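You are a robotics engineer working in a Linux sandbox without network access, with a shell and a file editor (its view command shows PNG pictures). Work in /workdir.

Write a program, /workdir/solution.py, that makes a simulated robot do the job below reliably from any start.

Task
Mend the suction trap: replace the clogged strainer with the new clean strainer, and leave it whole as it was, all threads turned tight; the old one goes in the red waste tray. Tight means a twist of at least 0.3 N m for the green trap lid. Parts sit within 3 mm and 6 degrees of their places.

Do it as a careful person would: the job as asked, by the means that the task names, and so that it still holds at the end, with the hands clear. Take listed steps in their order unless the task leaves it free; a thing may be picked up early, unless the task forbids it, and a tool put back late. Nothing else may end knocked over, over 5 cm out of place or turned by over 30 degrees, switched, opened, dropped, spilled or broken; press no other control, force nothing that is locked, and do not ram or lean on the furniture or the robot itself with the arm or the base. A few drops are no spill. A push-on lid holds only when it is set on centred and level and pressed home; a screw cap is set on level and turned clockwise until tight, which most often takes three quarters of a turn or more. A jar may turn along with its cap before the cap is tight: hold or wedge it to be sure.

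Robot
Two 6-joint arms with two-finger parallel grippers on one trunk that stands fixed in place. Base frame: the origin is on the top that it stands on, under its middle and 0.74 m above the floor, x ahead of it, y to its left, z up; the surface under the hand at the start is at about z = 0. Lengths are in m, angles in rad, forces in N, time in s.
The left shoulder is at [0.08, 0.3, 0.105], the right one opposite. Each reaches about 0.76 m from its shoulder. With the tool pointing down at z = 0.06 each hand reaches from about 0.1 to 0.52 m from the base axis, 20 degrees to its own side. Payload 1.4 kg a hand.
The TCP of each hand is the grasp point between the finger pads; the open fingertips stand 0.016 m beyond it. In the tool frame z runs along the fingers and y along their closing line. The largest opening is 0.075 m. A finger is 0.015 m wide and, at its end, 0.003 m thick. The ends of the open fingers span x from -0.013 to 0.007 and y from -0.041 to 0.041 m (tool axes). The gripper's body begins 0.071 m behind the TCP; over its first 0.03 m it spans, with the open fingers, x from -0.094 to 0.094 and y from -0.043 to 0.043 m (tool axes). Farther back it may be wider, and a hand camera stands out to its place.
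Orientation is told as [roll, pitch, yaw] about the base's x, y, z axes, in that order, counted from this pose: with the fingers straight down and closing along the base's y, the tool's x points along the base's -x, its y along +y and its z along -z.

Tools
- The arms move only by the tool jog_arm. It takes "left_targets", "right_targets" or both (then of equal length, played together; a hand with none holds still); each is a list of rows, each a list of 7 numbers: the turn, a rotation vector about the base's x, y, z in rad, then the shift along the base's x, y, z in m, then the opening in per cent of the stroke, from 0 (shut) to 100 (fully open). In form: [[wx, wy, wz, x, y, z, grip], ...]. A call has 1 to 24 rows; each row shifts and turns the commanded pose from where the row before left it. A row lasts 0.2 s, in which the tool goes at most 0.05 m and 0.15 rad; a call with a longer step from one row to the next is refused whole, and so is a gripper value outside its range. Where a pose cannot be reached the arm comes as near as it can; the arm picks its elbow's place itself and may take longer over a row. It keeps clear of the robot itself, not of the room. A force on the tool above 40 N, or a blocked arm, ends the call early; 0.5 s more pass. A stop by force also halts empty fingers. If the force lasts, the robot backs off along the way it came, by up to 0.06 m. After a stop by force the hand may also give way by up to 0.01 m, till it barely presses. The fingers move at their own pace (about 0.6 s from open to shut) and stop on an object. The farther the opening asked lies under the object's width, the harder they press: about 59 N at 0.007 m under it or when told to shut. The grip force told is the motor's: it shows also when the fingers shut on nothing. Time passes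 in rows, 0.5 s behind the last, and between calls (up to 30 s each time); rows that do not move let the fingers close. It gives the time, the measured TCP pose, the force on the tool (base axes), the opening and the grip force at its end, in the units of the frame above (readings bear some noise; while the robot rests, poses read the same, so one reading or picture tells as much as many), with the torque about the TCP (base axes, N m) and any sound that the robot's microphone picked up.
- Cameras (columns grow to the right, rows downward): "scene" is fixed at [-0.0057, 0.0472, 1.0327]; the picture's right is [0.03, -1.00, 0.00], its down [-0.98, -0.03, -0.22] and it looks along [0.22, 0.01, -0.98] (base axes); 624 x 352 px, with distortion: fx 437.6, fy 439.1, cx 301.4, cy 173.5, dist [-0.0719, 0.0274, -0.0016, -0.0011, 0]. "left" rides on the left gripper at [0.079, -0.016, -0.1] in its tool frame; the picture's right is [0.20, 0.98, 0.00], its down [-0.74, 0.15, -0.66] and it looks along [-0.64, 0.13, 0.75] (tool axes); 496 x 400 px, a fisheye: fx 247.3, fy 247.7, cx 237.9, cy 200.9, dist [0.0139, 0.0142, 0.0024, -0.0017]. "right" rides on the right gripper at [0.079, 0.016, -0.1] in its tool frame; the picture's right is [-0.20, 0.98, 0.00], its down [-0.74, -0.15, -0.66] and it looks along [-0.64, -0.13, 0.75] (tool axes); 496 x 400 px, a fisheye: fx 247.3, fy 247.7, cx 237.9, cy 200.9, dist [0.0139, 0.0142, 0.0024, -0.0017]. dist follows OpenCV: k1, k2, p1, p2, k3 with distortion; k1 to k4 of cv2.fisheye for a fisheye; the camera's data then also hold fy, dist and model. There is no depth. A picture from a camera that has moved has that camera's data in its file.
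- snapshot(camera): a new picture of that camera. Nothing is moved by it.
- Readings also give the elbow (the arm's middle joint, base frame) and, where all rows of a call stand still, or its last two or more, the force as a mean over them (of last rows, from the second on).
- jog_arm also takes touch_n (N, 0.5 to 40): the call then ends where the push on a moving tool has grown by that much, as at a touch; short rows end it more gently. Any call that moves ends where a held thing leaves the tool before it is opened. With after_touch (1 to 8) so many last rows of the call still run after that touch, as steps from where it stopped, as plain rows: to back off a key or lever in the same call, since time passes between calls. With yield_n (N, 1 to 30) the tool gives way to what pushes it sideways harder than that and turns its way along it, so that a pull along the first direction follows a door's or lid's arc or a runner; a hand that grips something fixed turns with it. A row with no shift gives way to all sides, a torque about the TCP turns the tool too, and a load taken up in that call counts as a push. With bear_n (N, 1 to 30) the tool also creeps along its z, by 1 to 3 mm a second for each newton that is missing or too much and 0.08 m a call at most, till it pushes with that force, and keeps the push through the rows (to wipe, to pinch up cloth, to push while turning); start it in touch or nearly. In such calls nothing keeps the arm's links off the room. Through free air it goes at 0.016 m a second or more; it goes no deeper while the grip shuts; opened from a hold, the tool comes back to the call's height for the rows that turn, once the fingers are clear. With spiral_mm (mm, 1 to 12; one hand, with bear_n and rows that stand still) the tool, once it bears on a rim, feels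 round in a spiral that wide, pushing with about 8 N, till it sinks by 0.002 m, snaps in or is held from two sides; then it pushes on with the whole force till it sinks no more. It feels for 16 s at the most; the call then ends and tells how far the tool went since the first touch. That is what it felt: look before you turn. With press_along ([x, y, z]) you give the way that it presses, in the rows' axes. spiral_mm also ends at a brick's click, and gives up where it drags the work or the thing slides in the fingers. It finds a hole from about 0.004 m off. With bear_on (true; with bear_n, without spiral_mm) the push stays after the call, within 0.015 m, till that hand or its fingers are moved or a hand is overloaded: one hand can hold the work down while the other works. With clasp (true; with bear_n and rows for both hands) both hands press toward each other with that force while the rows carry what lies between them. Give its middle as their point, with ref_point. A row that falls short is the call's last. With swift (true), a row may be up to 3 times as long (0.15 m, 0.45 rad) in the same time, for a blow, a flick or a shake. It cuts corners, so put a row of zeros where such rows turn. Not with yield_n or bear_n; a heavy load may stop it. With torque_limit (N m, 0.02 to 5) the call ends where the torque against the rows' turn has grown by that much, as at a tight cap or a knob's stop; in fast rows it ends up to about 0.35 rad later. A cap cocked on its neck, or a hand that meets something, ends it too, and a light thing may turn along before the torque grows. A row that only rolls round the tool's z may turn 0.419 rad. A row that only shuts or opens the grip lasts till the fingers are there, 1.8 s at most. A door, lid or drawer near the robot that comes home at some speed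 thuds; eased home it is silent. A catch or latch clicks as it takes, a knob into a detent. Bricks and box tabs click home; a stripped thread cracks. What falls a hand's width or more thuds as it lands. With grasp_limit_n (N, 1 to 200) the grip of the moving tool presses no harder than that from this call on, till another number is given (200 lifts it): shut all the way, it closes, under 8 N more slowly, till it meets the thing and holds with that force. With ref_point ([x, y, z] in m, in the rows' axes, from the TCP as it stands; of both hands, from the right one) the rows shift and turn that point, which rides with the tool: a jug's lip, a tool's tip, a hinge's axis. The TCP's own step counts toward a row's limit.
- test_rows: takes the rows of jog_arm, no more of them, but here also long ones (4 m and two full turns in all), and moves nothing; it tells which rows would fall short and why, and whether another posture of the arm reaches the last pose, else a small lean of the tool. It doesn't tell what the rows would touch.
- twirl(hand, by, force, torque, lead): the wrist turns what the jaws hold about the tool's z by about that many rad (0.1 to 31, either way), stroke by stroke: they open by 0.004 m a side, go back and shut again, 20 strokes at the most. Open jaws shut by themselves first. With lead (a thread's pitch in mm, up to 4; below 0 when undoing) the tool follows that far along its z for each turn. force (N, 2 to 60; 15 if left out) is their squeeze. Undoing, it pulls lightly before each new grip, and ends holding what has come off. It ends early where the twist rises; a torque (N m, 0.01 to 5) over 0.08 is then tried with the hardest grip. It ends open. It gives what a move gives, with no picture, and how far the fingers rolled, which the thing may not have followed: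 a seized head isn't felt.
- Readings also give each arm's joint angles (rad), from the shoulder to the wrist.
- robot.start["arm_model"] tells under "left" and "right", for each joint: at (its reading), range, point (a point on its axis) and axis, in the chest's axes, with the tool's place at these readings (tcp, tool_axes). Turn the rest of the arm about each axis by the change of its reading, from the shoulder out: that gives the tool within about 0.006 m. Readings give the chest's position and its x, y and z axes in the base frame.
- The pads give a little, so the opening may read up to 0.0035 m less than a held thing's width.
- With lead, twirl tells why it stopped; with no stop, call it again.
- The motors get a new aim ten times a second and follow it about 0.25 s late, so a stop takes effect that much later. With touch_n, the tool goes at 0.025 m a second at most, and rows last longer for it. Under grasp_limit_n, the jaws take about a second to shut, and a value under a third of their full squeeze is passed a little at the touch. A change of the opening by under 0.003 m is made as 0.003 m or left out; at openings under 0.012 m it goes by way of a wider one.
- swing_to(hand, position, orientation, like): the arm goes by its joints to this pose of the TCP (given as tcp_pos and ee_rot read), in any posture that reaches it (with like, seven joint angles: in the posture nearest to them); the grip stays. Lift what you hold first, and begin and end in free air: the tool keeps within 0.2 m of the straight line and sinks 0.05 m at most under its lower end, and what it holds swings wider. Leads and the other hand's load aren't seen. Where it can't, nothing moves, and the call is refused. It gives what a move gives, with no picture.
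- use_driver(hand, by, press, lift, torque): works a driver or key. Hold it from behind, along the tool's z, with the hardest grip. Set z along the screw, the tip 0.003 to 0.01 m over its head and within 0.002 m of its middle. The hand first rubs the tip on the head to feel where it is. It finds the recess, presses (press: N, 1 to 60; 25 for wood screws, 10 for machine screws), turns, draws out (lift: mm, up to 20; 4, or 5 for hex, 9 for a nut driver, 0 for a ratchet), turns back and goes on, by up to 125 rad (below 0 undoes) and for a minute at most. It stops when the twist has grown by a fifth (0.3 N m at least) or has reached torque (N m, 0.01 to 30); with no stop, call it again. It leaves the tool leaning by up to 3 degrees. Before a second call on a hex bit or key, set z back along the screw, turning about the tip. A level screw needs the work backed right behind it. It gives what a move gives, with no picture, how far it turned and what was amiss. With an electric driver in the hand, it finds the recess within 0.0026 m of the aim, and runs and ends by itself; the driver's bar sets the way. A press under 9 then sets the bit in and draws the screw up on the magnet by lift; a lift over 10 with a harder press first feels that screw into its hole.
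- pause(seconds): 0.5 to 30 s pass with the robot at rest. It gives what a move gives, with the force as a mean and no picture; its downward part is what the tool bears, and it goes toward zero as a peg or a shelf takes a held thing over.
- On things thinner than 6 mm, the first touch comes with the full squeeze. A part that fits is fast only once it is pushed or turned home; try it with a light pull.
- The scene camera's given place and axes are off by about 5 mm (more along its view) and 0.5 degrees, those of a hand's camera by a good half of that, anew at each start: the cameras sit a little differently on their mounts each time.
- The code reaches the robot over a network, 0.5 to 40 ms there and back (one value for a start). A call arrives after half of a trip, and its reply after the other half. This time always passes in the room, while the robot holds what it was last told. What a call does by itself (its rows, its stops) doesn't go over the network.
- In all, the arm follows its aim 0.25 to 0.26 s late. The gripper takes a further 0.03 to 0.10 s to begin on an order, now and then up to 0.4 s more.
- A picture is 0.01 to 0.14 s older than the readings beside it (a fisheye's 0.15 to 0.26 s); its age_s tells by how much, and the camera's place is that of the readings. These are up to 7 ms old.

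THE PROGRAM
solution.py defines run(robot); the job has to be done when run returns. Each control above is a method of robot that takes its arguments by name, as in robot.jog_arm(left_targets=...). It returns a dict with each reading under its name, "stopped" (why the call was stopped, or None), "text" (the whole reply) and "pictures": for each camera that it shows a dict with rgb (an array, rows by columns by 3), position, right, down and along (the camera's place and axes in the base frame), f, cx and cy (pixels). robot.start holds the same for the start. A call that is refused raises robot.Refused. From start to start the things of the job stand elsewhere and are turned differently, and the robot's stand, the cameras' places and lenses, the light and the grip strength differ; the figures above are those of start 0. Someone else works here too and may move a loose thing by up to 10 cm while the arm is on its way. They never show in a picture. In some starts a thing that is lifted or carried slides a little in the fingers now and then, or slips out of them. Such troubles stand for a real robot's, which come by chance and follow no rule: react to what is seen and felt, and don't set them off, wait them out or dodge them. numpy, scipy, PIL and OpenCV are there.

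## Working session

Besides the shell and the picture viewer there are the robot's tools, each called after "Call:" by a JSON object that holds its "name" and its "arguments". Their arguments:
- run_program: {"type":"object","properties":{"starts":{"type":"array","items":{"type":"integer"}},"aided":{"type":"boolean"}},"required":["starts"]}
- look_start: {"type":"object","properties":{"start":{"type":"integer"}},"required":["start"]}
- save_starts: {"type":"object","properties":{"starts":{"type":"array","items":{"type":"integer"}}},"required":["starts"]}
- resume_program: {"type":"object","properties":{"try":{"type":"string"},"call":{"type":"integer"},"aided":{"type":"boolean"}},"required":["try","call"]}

Start 0 reads:
clock: 0.0
left_tcp_pos: [0.398, 0.2935, 0.1183]
left_ee_rot: [-0.012, -0.004, 0.004]
left_wrist_force: [0.6, 0.3, -0.2]
left_moment: [0.0, 0.01, 0.03]
left_width: 0.075
left_grasp_force: 0.0
left_joint angles: [0.01, 0.426, 0.0, 1.33, 1.381, 1.559, 0.014]
left_elbow: [0.1891, 0.299, 0.3449]
right_tcp_pos: [0.3981, -0.2943, 0.1239]
right_ee_rot: [0.01, 0.012, -0.004]
right_wrist_force: [0.7, -0.8, -0.7]
right_moment: [-0.01, -0.02, -0.02]
right_width: 0.075
right_grasp_force: 0.0
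right_joint angles: [0.01, 0.445, 0.0, 1.286, 1.424, 1.56, 0.012]
right_elbow: [0.1939, -0.2993, 0.3429]
chest position: [-0.0002, -0.0001, 0.1048]
chest axes: [[1.0, 0.0, 0.0], [0.0, 1.0, 0.0], [0.0, 0.0, 1.0]]
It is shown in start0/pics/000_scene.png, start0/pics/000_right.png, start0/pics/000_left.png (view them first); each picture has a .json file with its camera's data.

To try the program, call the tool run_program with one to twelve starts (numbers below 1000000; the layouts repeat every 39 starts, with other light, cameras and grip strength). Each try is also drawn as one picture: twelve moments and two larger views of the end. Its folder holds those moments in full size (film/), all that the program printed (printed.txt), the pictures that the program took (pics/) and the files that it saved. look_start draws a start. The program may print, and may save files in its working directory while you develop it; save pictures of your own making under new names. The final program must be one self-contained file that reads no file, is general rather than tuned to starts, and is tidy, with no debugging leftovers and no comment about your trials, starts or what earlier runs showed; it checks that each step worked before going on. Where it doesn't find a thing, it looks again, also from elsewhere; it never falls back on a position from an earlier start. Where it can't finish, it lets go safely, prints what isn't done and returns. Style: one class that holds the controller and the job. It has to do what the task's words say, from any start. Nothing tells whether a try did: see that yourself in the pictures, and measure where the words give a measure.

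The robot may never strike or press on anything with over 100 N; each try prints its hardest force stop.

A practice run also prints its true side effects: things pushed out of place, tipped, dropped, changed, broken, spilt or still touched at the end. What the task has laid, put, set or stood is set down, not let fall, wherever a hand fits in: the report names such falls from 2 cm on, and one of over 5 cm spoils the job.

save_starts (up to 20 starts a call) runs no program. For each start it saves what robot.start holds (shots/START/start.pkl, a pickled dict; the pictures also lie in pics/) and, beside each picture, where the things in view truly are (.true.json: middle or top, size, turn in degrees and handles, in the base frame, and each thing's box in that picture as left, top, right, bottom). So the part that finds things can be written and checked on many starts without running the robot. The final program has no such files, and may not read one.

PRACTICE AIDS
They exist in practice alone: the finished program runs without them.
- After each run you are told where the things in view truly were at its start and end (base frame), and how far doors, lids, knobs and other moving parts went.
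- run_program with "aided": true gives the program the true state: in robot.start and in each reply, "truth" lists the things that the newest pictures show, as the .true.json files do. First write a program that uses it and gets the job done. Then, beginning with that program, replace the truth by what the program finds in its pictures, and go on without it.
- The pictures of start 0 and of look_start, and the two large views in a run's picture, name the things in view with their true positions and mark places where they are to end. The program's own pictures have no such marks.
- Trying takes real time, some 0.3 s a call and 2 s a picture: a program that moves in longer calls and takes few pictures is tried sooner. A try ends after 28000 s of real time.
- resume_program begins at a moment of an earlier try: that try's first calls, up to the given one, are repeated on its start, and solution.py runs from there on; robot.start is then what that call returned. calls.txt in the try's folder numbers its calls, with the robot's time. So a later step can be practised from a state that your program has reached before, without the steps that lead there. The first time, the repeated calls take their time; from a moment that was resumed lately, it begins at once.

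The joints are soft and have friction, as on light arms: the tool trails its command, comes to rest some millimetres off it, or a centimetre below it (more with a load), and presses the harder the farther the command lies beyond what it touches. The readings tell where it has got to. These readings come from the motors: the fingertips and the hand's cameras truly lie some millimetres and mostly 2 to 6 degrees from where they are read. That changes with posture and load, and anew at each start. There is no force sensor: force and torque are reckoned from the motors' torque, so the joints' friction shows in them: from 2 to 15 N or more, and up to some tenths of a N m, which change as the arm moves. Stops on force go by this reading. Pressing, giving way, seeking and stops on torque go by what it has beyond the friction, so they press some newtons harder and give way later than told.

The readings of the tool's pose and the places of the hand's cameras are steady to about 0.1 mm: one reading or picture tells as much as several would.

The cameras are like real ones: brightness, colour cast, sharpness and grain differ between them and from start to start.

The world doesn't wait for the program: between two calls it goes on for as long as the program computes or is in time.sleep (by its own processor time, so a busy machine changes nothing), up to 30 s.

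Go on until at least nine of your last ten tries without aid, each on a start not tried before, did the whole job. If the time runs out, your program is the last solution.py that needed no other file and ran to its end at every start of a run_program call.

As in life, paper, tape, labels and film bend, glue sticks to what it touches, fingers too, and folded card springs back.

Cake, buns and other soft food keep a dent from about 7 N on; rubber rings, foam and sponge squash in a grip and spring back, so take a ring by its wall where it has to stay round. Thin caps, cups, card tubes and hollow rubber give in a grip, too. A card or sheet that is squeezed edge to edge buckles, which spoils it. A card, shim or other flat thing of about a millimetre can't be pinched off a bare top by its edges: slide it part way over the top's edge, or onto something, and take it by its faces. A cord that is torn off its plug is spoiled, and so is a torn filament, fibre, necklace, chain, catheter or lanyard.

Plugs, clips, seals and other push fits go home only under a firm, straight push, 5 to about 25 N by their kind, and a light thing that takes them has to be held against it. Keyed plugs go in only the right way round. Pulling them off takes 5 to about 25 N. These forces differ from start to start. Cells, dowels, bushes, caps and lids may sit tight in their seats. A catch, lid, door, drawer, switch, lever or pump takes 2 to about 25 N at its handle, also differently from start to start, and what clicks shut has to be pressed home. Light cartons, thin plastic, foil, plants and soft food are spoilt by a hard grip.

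```bash
cd /workdir; ls -laR . | head -50; cat start0/pics/*.json; python3 -c "import cv2, scipy, numpy, sys; print(cv2.__version__, scipy.__version__, numpy.__version__, sys.version)"; nproc; free -g
```

```text
.:
total 16
drwxr-xr-x  4 agent agent 4096 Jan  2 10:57 .
drwxr-xr-x 22 root  root  4096 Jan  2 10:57 ..
drwxr-xr-x  2 agent agent 4096 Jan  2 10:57 pics
drwxr-xr-x  3 agent agent 4096 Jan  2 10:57 start0

./pics:
total 8
drwxr-xr-x 2 agent agent 4096 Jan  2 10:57 .
drwxr-xr-x 4 agent agent 4096 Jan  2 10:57 ..

./start0:
total 12
drwxr-xr-x 3 agent agent 4096 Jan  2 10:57 .
drwxr-xr-x 4 agent agent 4096 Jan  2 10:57 ..
drwxr-xr-x 2 agent agent 4096 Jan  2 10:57 pics

./start0/pics:
total 924
drwxr-xr-x 2 agent agent   4096 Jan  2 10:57 .
drwxr-xr-x 3 agent agent   4096 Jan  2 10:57 ..
-rw-r--r-- 1 agent agent    274 Jan  1  1970 000_left.json
-rw-r--r-- 1 agent agent 306855 Jan  1  1970 000_left.png
-rw-r--r-- 1 agent agent    276 Jan  1  1970 000_right.json
-rw-r--r-- 1 agent agent 273447 Jan  1  1970 000_right.png
-rw-r--r-- 1 agent agent    278 Jan  1  1970 000_scene.json
-rw-r--r-- 1 agent agent 343889 Jan  1  1970 000_scene.png
{"position": [0.3191, 0.2795, 0.2185], "right": [-0.205, 0.9787, -0.0124], "down": [0.7346, 0.1622, 0.6589], "along": [0.6468, 0.1258, -0.7522], "f": 247.3, "cx": 237.9, "cy": 200.9, "fy": 247.7, "dist": [0.0139, 0.0142, 0.0024, -0.0017], "model": "fisheye", "age_s": 0.222}{"position": [0.3201, -0.2791, 0.2251], "right": [0.2066, 0.9784, 0.0095], "down": [0.7451, -0.1636, 0.6466], "along": [0.6342, -0.1265, -0.7627], "f": 247.3, "cx": 237.9, "cy": 200.9, "fy": 247.7, "dist": [0.0139, 0.0142, 0.0024, -0.0017], "model": "fisheye", "age_s": 0.214}{"position": [-0.0057, 0.0472, 1.0327], "right": [0.0314, -0.9995, 0.0], "down": [-0.9754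, -0.0307, -0.2181], "along": [0.218, 0.0069, -0.9759], "f": 437.6, "cx": 301.4, "cy": 173.5, "fy": 439.1, "dist": [-0.0719, 0.0274, -0.0016, -0.0011, 0], "model": "radial", "age_s": 0.109}4.12.0 1.16.1 2.3.5 3.13.15 (main, Aug  5 2026, 12:25:43) [GCC 15.3.0]
2
               total        used        free      shared  buff/cache   available
Mem:               3           0           3           0           0           3
Swap:              0           0           0
```

View /workdir/start0/pics/000_scene.png

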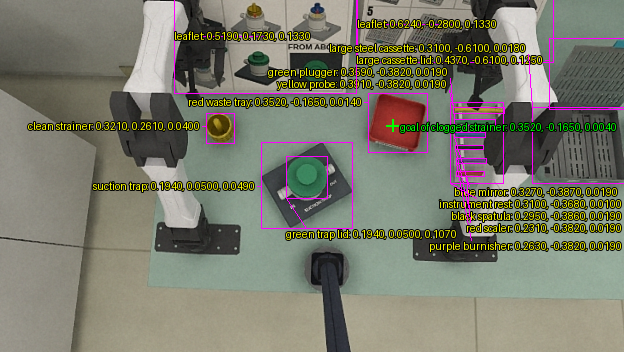

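View /workdir/start0/pics/000_right.png

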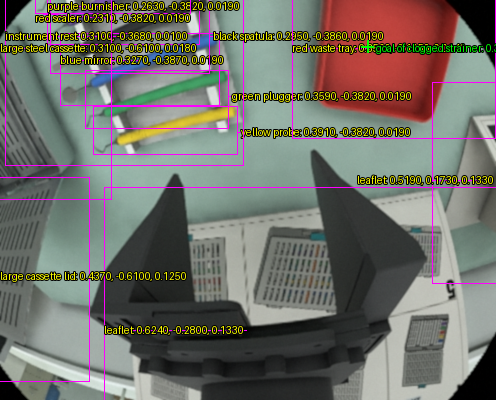

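View /workdir/start0/pics/000_left.png

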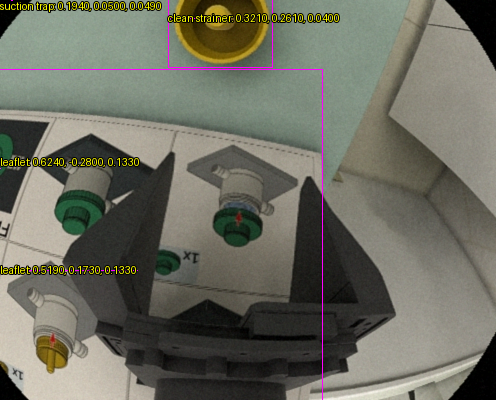

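Call:
{"name": "save_starts", "arguments": {"starts": [0,1,2,3,4,5,6,7,8,9,10,11,12,13,14,15,16,17,18,19]}}

```text
shots/0: start.pkl, pics/000_scene.true.json, pics/000_right.true.json, pics/000_left.true.json
shots/1: start.pkl, pics/000_scene.true.json, pics/000_right.true.json, pics/000_left.true.json
shots/2: start.pkl, pics/000_scene.true.json, pics/000_right.true.json, pics/000_left.true.json
shots/3: start.pkl, pics/000_scene.true.json, pics/000_right.true.json, pics/000_left.true.json
shots/4: start.pkl, pics/000_scene.true.json, pics/000_right.true.json, pics/000_left.true.json
shots/5: start.pkl, pics/000_scene.true.json, pics/000_right.true.json, pics/000_left.true.json
shots/6: start.pkl, pics/000_scene.true.json, pics/000_right.true.json, pics/000_left.true.json
shots/7: start.pkl, pics/000_scene.true.json, pics/000_right.true.json, pics/000_left.true.json
shots/8: start.pkl, pics/000_scene.true.json, pics/000_right.true.json, pics/000_left.true.json
shots/9: start.pkl, pics/000_scene.true.json, pics/000_right.true.json, pics/000_left.true.json
shots/10: start.pkl, pics/000_scene.true.json, pics/000_right.true.json, pics/000_left.true.json
shots/11: start.pkl, pics/000_scene.true.json, pics/000_right.true.json, pics/000_left.true.json
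shots/12: start.pkl, pics/000_scene.true.json, pics/000_right.true.json, pics/000_left.true.json
shots/13: start.pkl, pics/000_scene.true.json, pics/000_right.true.json, pics/000_left.true.json
shots/14: start.pkl, pics/000_scene.true.json, pics/000_right.true.json, pics/000_left.true.json
shots/15: start.pkl, pics/000_scene.true.json, pics/000_right.true.json, pics/000_left.true.json
shots/16: start.pkl, pics/000_scene.true.json, pics/000_right.true.json, pics/000_left.true.json
shots/17: start.pkl, pics/000_scene.true.json, pics/000_right.true.json, pics/000_left.true.json
shots/18: start.pkl, pics/000_scene.true.json, pics/000_right.true.json, pics/000_left.true.json
shots/19: start.pkl, pics/000_scene.true.json, pics/000_right.true.json, pics/000_left.true.json
```

Call:
{"name": "look_start", "arguments": {"start": 1}}

```text
clock: 0.0
left_tcp_pos: [0.1886, 0.6305, 0.1138]
left_ee_rot: [0.007, 0.003, 0.014]
left_wrist_force: [0.4, 0.3, 0.2]
left_moment: [0.01, 0.0, 0.0]
left_width: 0.0749
left_grasp_force: 0.1
left_joint angles: [-1.087, 0.389, 0.0, 1.403, 1.346, 1.578, -1.072]
left_elbow: [0.1159, 0.406, 0.349]
right_tcp_pos: [0.3974, -0.303, 0.125]
right_ee_rot: [-0.012, 0.011, -0.019]
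right_wrist_force: [-0.2, 0.1, 0.3]
right_moment: [0.01, -0.02, 0.01]
right_width: 0.0749
right_grasp_force: 0.1
right_joint angles: [-0.003, 0.442, 0.0, 1.286, 1.426, 1.583, 0.016]
right_elbow: [0.1931, -0.3009, 0.3439]
chest position: [-0.0001, -0.0, 0.1049]
chest axes: [[1.0, 0.0, 0.0], [0.0, 1.0, 0.0], [0.0, 0.0, 1.0]]
pictures: runs/002_start1/pics/000_scene.png, runs/002_start1/pics/000_right.png, runs/002_start1/pics/000_left.png
```

Call:
{"name": "save_starts", "arguments": {"starts": [20,21,22,23,24,25,26,27,28,29,30,31,32,33,34,35,36,37,38,39]}}

```text
shots/20: start.pkl, pics/000_scene.true.json, pics/000_right.true.json, pics/000_left.true.json
shots/21: start.pkl, pics/000_scene.true.json, pics/000_right.true.json, pics/000_left.true.json
shots/22: start.pkl, pics/000_scene.true.json, pics/000_right.true.json, pics/000_left.true.json
shots/23: start.pkl, pics/000_scene.true.json, pics/000_right.true.json, pics/000_left.true.json
shots/24: start.pkl, pics/000_scene.true.json, pics/000_right.true.json, pics/000_left.true.json
shots/25: start.pkl, pics/000_scene.true.json, pics/000_right.true.json, pics/000_left.true.json
shots/26: start.pkl, pics/000_scene.true.json, pics/000_right.true.json, pics/000_left.true.json
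shots/27: start.pkl, pics/000_scene.true.json, pics/000_right.true.json, pics/000_left.true.json
shots/28: start.pkl, pics/000_scene.true.json, pics/000_right.true.json, pics/000_left.true.json
shots/29: start.pkl, pics/000_scene.true.json, pics/000_right.true.json, pics/000_left.true.json
shots/30: start.pkl, pics/000_scene.true.json, pics/000_right.true.json, pics/000_left.true.json
shots/31: start.pkl, pics/000_scene.true.json, pics/000_right.true.json, pics/000_left.true.json
shots/32: start.pkl, pics/000_scene.true.json, pics/000_right.true.json, pics/000_left.true.json
shots/33: start.pkl, pics/000_scene.true.json, pics/000_right.true.json, pics/000_left.true.json
shots/34: start.pkl, pics/000_scene.true.json, pics/000_right.true.json, pics/000_left.true.json
shots/35: start.pkl, pics/000_scene.true.json, pics/000_right.true.json, pics/000_left.true.json
shots/36: start.pkl, pics/000_scene.true.json, pics/000_right.true.json, pics/000_left.true.json
shots/37: start.pkl, pics/000_scene.true.json, pics/000_right.true.json, pics/000_left.true.json
shots/38: start.pkl, pics/000_scene.true.json, pics/000_right.true.json, pics/000_left.true.json
shots/39: start.pkl, pics/000_scene.true.json, pics/000_right.true.json, pics/000_left.true.json
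```

```bash
cd /workdir; ls -R shots/0 runs; cat shots/0/pics/000_scene.true.json; python3 -c "
import pickle, pprint
s=pickle.load(open('shots/0/start.pkl','rb'))
for k,v in s.items():
    if k=='pictures':
        for c,p in v.items(): print(c,{a:(b if a!='rgb' else b.shape) for a,b in p.items()})
    else: print(k, pprint.pformat(v, width=200))
"
```

```text
runs:
002_start1

runs/002_start1:
pics

runs/002_start1/pics:
000_left.json
000_left.png
000_right.json
000_right.png
000_scene.json
000_scene.png

shots/0:
pics
start.pkl

shots/0/pics:
000_left.json
000_left.png
000_left.true.json
000_right.json
000_right.png
000_right.true.json
000_scene.json
000_scene.png
000_scene.true.json
{"time_s": 0.0, "things": [{"name": "suction trap", "centre": [0.194, 0.05, 0.049], "size": [0.17, 0.14, 0.098], "yaw": -58.0, "tilt": 0, "foot_top_z": [0.0, 0.098], "box": [261, 142, 352, 228]}, {"name": "clean strainer", "centre": [0.321, 0.261, 0.04], "size": [0.06, 0.06, 0.079], "yaw": 38.0, "tilt": 0, "foot_top_z": [0.0, 0.079], "box": [206, 113, 234, 143]}, {"name": "green trap lid", "centre": [0.194, 0.05, 0.107], "size": [0.088, 0.088, 0.043], "yaw": -58.0, "tilt": 0, "foot_top_z": [0.085, 0.128], "box": [286, 156, 327, 198]}, {"name": "red waste tray", "top": [0.352, -0.165, 0.004], "size": [0.11, 0.11], "yaw": -103.0}, {"name": "yellow probe", "centre": [0.391, -0.382, 0.019], "size": [0.154, 0.012, 0.01], "yaw": -90.0, "tilt": 11, "foot_top_z": [0.013, 0.025], "box": [453, 107, 504, 113]}, {"name": "green plugger", "centre": [0.359, -0.382, 0.019], "size": [0.154, 0.012, 0.01], "yaw": -90.0, "tilt": 11, "foot_top_z": [0.013, 0.025], "box": [454, 119, 495, 125]}, {"name": "blue mirror", "centre": [0.327, -0.387, 0.019], "size": [0.163, 0.018, 0.01], "yaw": -90.0, "tilt": 12, "foot_top_z":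 [0.012, 0.026], "box": [454, 132, 485, 137]}, {"name": "instrument rest", "centre": [0.31, -0.368, 0.01], "size": [0.13, 0.196, 0.02], "yaw": -90.0, "tilt": 0, "foot_top_z": [0.0, 0.02], "box": [450, 102, 503, 183]}, {"name": "black spatula", "centre": [0.295, -0.386, 0.019], "size": [0.161, 0.01, 0.01], "yaw": -90.0, "tilt": 11, "foot_top_z": [0.013, 0.025], "box": [455, 145, 483, 149]}, {"name": "leaflet", "centre": [0.519, 0.173, 0.133], "size": [0.42, 0.193, 0.265], "yaw": -88.0, "tilt": 0, "foot_top_z": [0.0, 0.265], "box": [174, -15, 356, 93]}, {"name": "red waste tray", "centre": [0.352, -0.165, 0.014], "size": [0.12, 0.12, 0.028], "yaw": -103.0, "tilt": 0, "foot_top_z": [0.0, 0.028], "box": [368, 93, 427, 152]}, {"name": "purple burnisher", "centre": [0.263, -0.382, 0.019], "size": [0.154, 0.012, 0.01], "yaw": -90.0, "tilt": 11, "foot_top_z": [0.013, 0.025], "box": [456, 158, 486, 163]}, {"name": "red scaler", "centre": [0.231, -0.382, 0.019], "size": [0.154, 0.012, 0.01], "yaw": -90.0, "tilt": 11, "foot_top_z": [0.013, 0.025], "box": [456, 171, 484, 176]}, {"name": "leaflet", "centre": [0.624, -0.28, 0.133], "size": [0.42, 0.193, 0.265], "yaw": -90.0, "tilt": 0, "foot_top_z": [0.0, 0.265], "box": [357, -15, 553, 62]}, {"name": "large cassette lid", "centre": [0.437, -0.61, 0.125], "handles": [[0.474, -0.61, 0.214]], "moves": "turns", "axis": [0.0, 1.0, 0.0], "pivot": [0.402, -0.61, 0.037], "now": 112.0, "shut_open": [0.0, 112.0], "box": [549, 38, 628, 109]}, {"name": "large steel cassette", "centre": [0.31, -0.61, 0.018], "size": [0.204, 0.18, 0.035], "yaw": -90.0, "tilt": 0, "foot_top_z": [0.0, 0.035], "box": [532, 107, 627, 183]}]}stopped None
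text ('clock: 0.0\n'
 'left_tcp_pos: [0.398, 0.2935, 0.1183]\n'
 'left_ee_rot: [-0.012, -0.004, 0.004]\n'
 'left_wrist_force: [0.6, 0.3, -0.2]\n'
 'left_moment: [0.0, 0.01, 0.03]\n'
 'left_width: 0.075\n'
 'left_grasp_force: 0.0\n'
 'left_joint angles: [0.01, 0.426, 0.0, 1.33, 1.381, 1.559, 0.014]\n'
 'left_elbow: [0.1891, 0.299, 0.3449]\n'
 'right_tcp_pos: [0.3981, -0.2943, 0.1239]\n'
 'right_ee_rot: [0.01, 0.012, -0.004]\n'
 'right_wrist_force: [0.7, -0.8, -0.7]\n'
 'right_moment: [-0.01, -0.02, -0.02]\n'
 'right_width: 0.075\n'
 'right_grasp_force: 0.0\n'
 'right_joint angles: [0.01, 0.445, 0.0, 1.286, 1.424, 1.56, 0.012]\n'
 'right_elbow: [0.1939, -0.2993, 0.3429]\n'
 'chest position: [-0.0002, -0.0001, 0.1048]\n'
 'chest axes: [[1.0, 0.0, 0.0], [0.0, 1.0, 0.0], [0.0, 0.0, 1.0]]')
clock 0.0
left_tcp_pos [0.398, 0.2935, 0.1183]
left_ee_rot [-0.012, -0.004, 0.004]
left_wrist_force [0.6, 0.3, -0.2]
left_moment [0.0, 0.01, 0.03]
left_width 0.075
left_grasp_force 0.0
left_joint angles [0.01, 0.426, 0.0, 1.33, 1.381, 1.559, 0.014]
left_elbow [0.1891, 0.299, 0.3449]
right_tcp_pos [0.3981, -0.2943, 0.1239]
right_ee_rot [0.01, 0.012, -0.004]
right_wrist_force [0.7, -0.8, -0.7]
right_moment [-0.01, -0.02, -0.02]
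right_width 0.075
right_grasp_force 0.0
right_joint angles [0.01, 0.445, 0.0, 1.286, 1.424, 1.56, 0.012]
right_elbow [0.1939, -0.2993, 0.3429]
chest position [-0.0002, -0.0001, 0.1048]
chest axes [[1.0, 0.0, 0.0], [0.0, 1.0, 0.0], [0.0, 0.0, 1.0]]
scene {'position': array([-0.0057,  0.0472,  1.0327]), 'right': array([ 0.0314, -0.9995,  0.    ]), 'down': array([-0.9754, -0.0307, -0.2181]), 'along': array([ 0.218 ,  0.0069, -0.9759]), 'f': 437.6, 'cx': 301.4, 'cy': 173.5, 'fy': 439.1, 'dist': array([-0.0719,  0.0274, -0.0016, -0.0011,  0.    ]), 'model': 'radial', 'age_s': 0.109, 'rgb': (352, 624, 3)}
right {'position': array([ 0.3201, -0.2791,  0.2251]), 'right': array([0.2066, 0.9784, 0.0095]), 'down': array([ 0.7451, -0.1636,  0.6466]), 'along': array([ 0.6342, -0.1265, -0.7627]), 'f': 247.3, 'cx': 237.9, 'cy': 200.9, 'fy': 247.7, 'dist': array([ 0.0139,  0.0142,  0.0024, -0.0017]), 'model': 'fisheye', 'age_s': 0.214, 'rgb': (400, 496, 3)}
left {'position': array([0.3191, 0.2795, 0.2185]), 'right': array([-0.205 ,  0.9787, -0.0124]), 'down': array([0.7346, 0.1622, 0.6589]), 'along': array([ 0.6468,  0.1258, -0.7522]), 'f': 247.3, 'cx': 237.9, 'cy': 200.9, 'fy': 247.7, 'dist': array([ 0.0139,  0.0142,  0.0024, -0.0017]), 'model': 'fisheye', 'age_s': 0.222, 'rgb': (400, 496, 3)}
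arm_model {'left': {'at': [0.01117, 0.42656, 0.00017, 1.33029, 1.38056, 1.5584, 0.01396],
          'axis': [[0.0, 0.0, -1.0], [0.0112, 0.9999, 0.0], [0.0, 0.0, 0.0], [0.0112, 0.9999, 0.0], [0.0112, 0.9999, 0.0], [0.9999, -0.0112, 0.0042], [-0.0041, 0.0124, 0.9999]],
          'point': [[0.06, 0.3, -0.0409], [0.08, 0.2998, 0.0], [0.08, 0.2998, 0.0], [0.1892, 0.2985, 0.2404], [0.4411, 0.2957, 0.254], [0.4809, 0.2953, 0.1802], [0.4415, 0.2953, 0.1447]],
          'range': [[-2.58309, 3.01942], [-1.53589, 2.05949], [0.0, 0.0], [0.03491, 3.05433], [-1.53589, 1.53589], [0.03491, 3.10669], [-2.05949, 2.05949]],
          'slides': [False, False, False, False, False, False, False],
          'tcp': [0.3981, 0.2935, 0.0135],
          'tool_axes': [[-1.0, -0.0028, -0.004], [-0.0027, 0.9999, -0.0124], [0.0041, -0.0124, -0.9999]]},
 'right': {'at': [0.0096, 0.44471, 0.0, 1.28543, 1.42367, 1.55945, 0.01274],
           'axis': [[0.0, 0.0, 1.0], [-0.0097, 1.0, 0.0], [0.0, 0.0, 0.0], [-0.0097, 1.0, 0.0], [-0.0097, 1.0, 0.0], [-0.9999, -0.0097, 0.0122], [-0.0123, 0.0112, -0.9999]],
           'point': [[0.06, -0.3, -0.0409], [0.08, -0.2998, 0.0], [0.08, -0.2998, 0.0], [0.1936, -0.2987, 0.2384], [0.445, -0.2962, 0.2587], [0.4836, -0.2959, 0.1842], [0.4436, -0.2959, 0.1494]],
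           'range': [[-2.58309, 3.01942], [-1.53589, 2.05949], [0.0, 0.0], [0.03491, 3.05433], [-1.53589, 1.53589], [0.03491, 3.10669], [-2.05949, 2.05949]],
           'slides': [False, False, False, False, False, False, False],
           'tcp': [0.398, -0.2943, 0.019],
           'tool_axes': [[-0.9999, 0.003, 0.0123], [0.0031, 0.9999, 0.0112], [-0.0123, 0.0112, -0.9999]]}}
```

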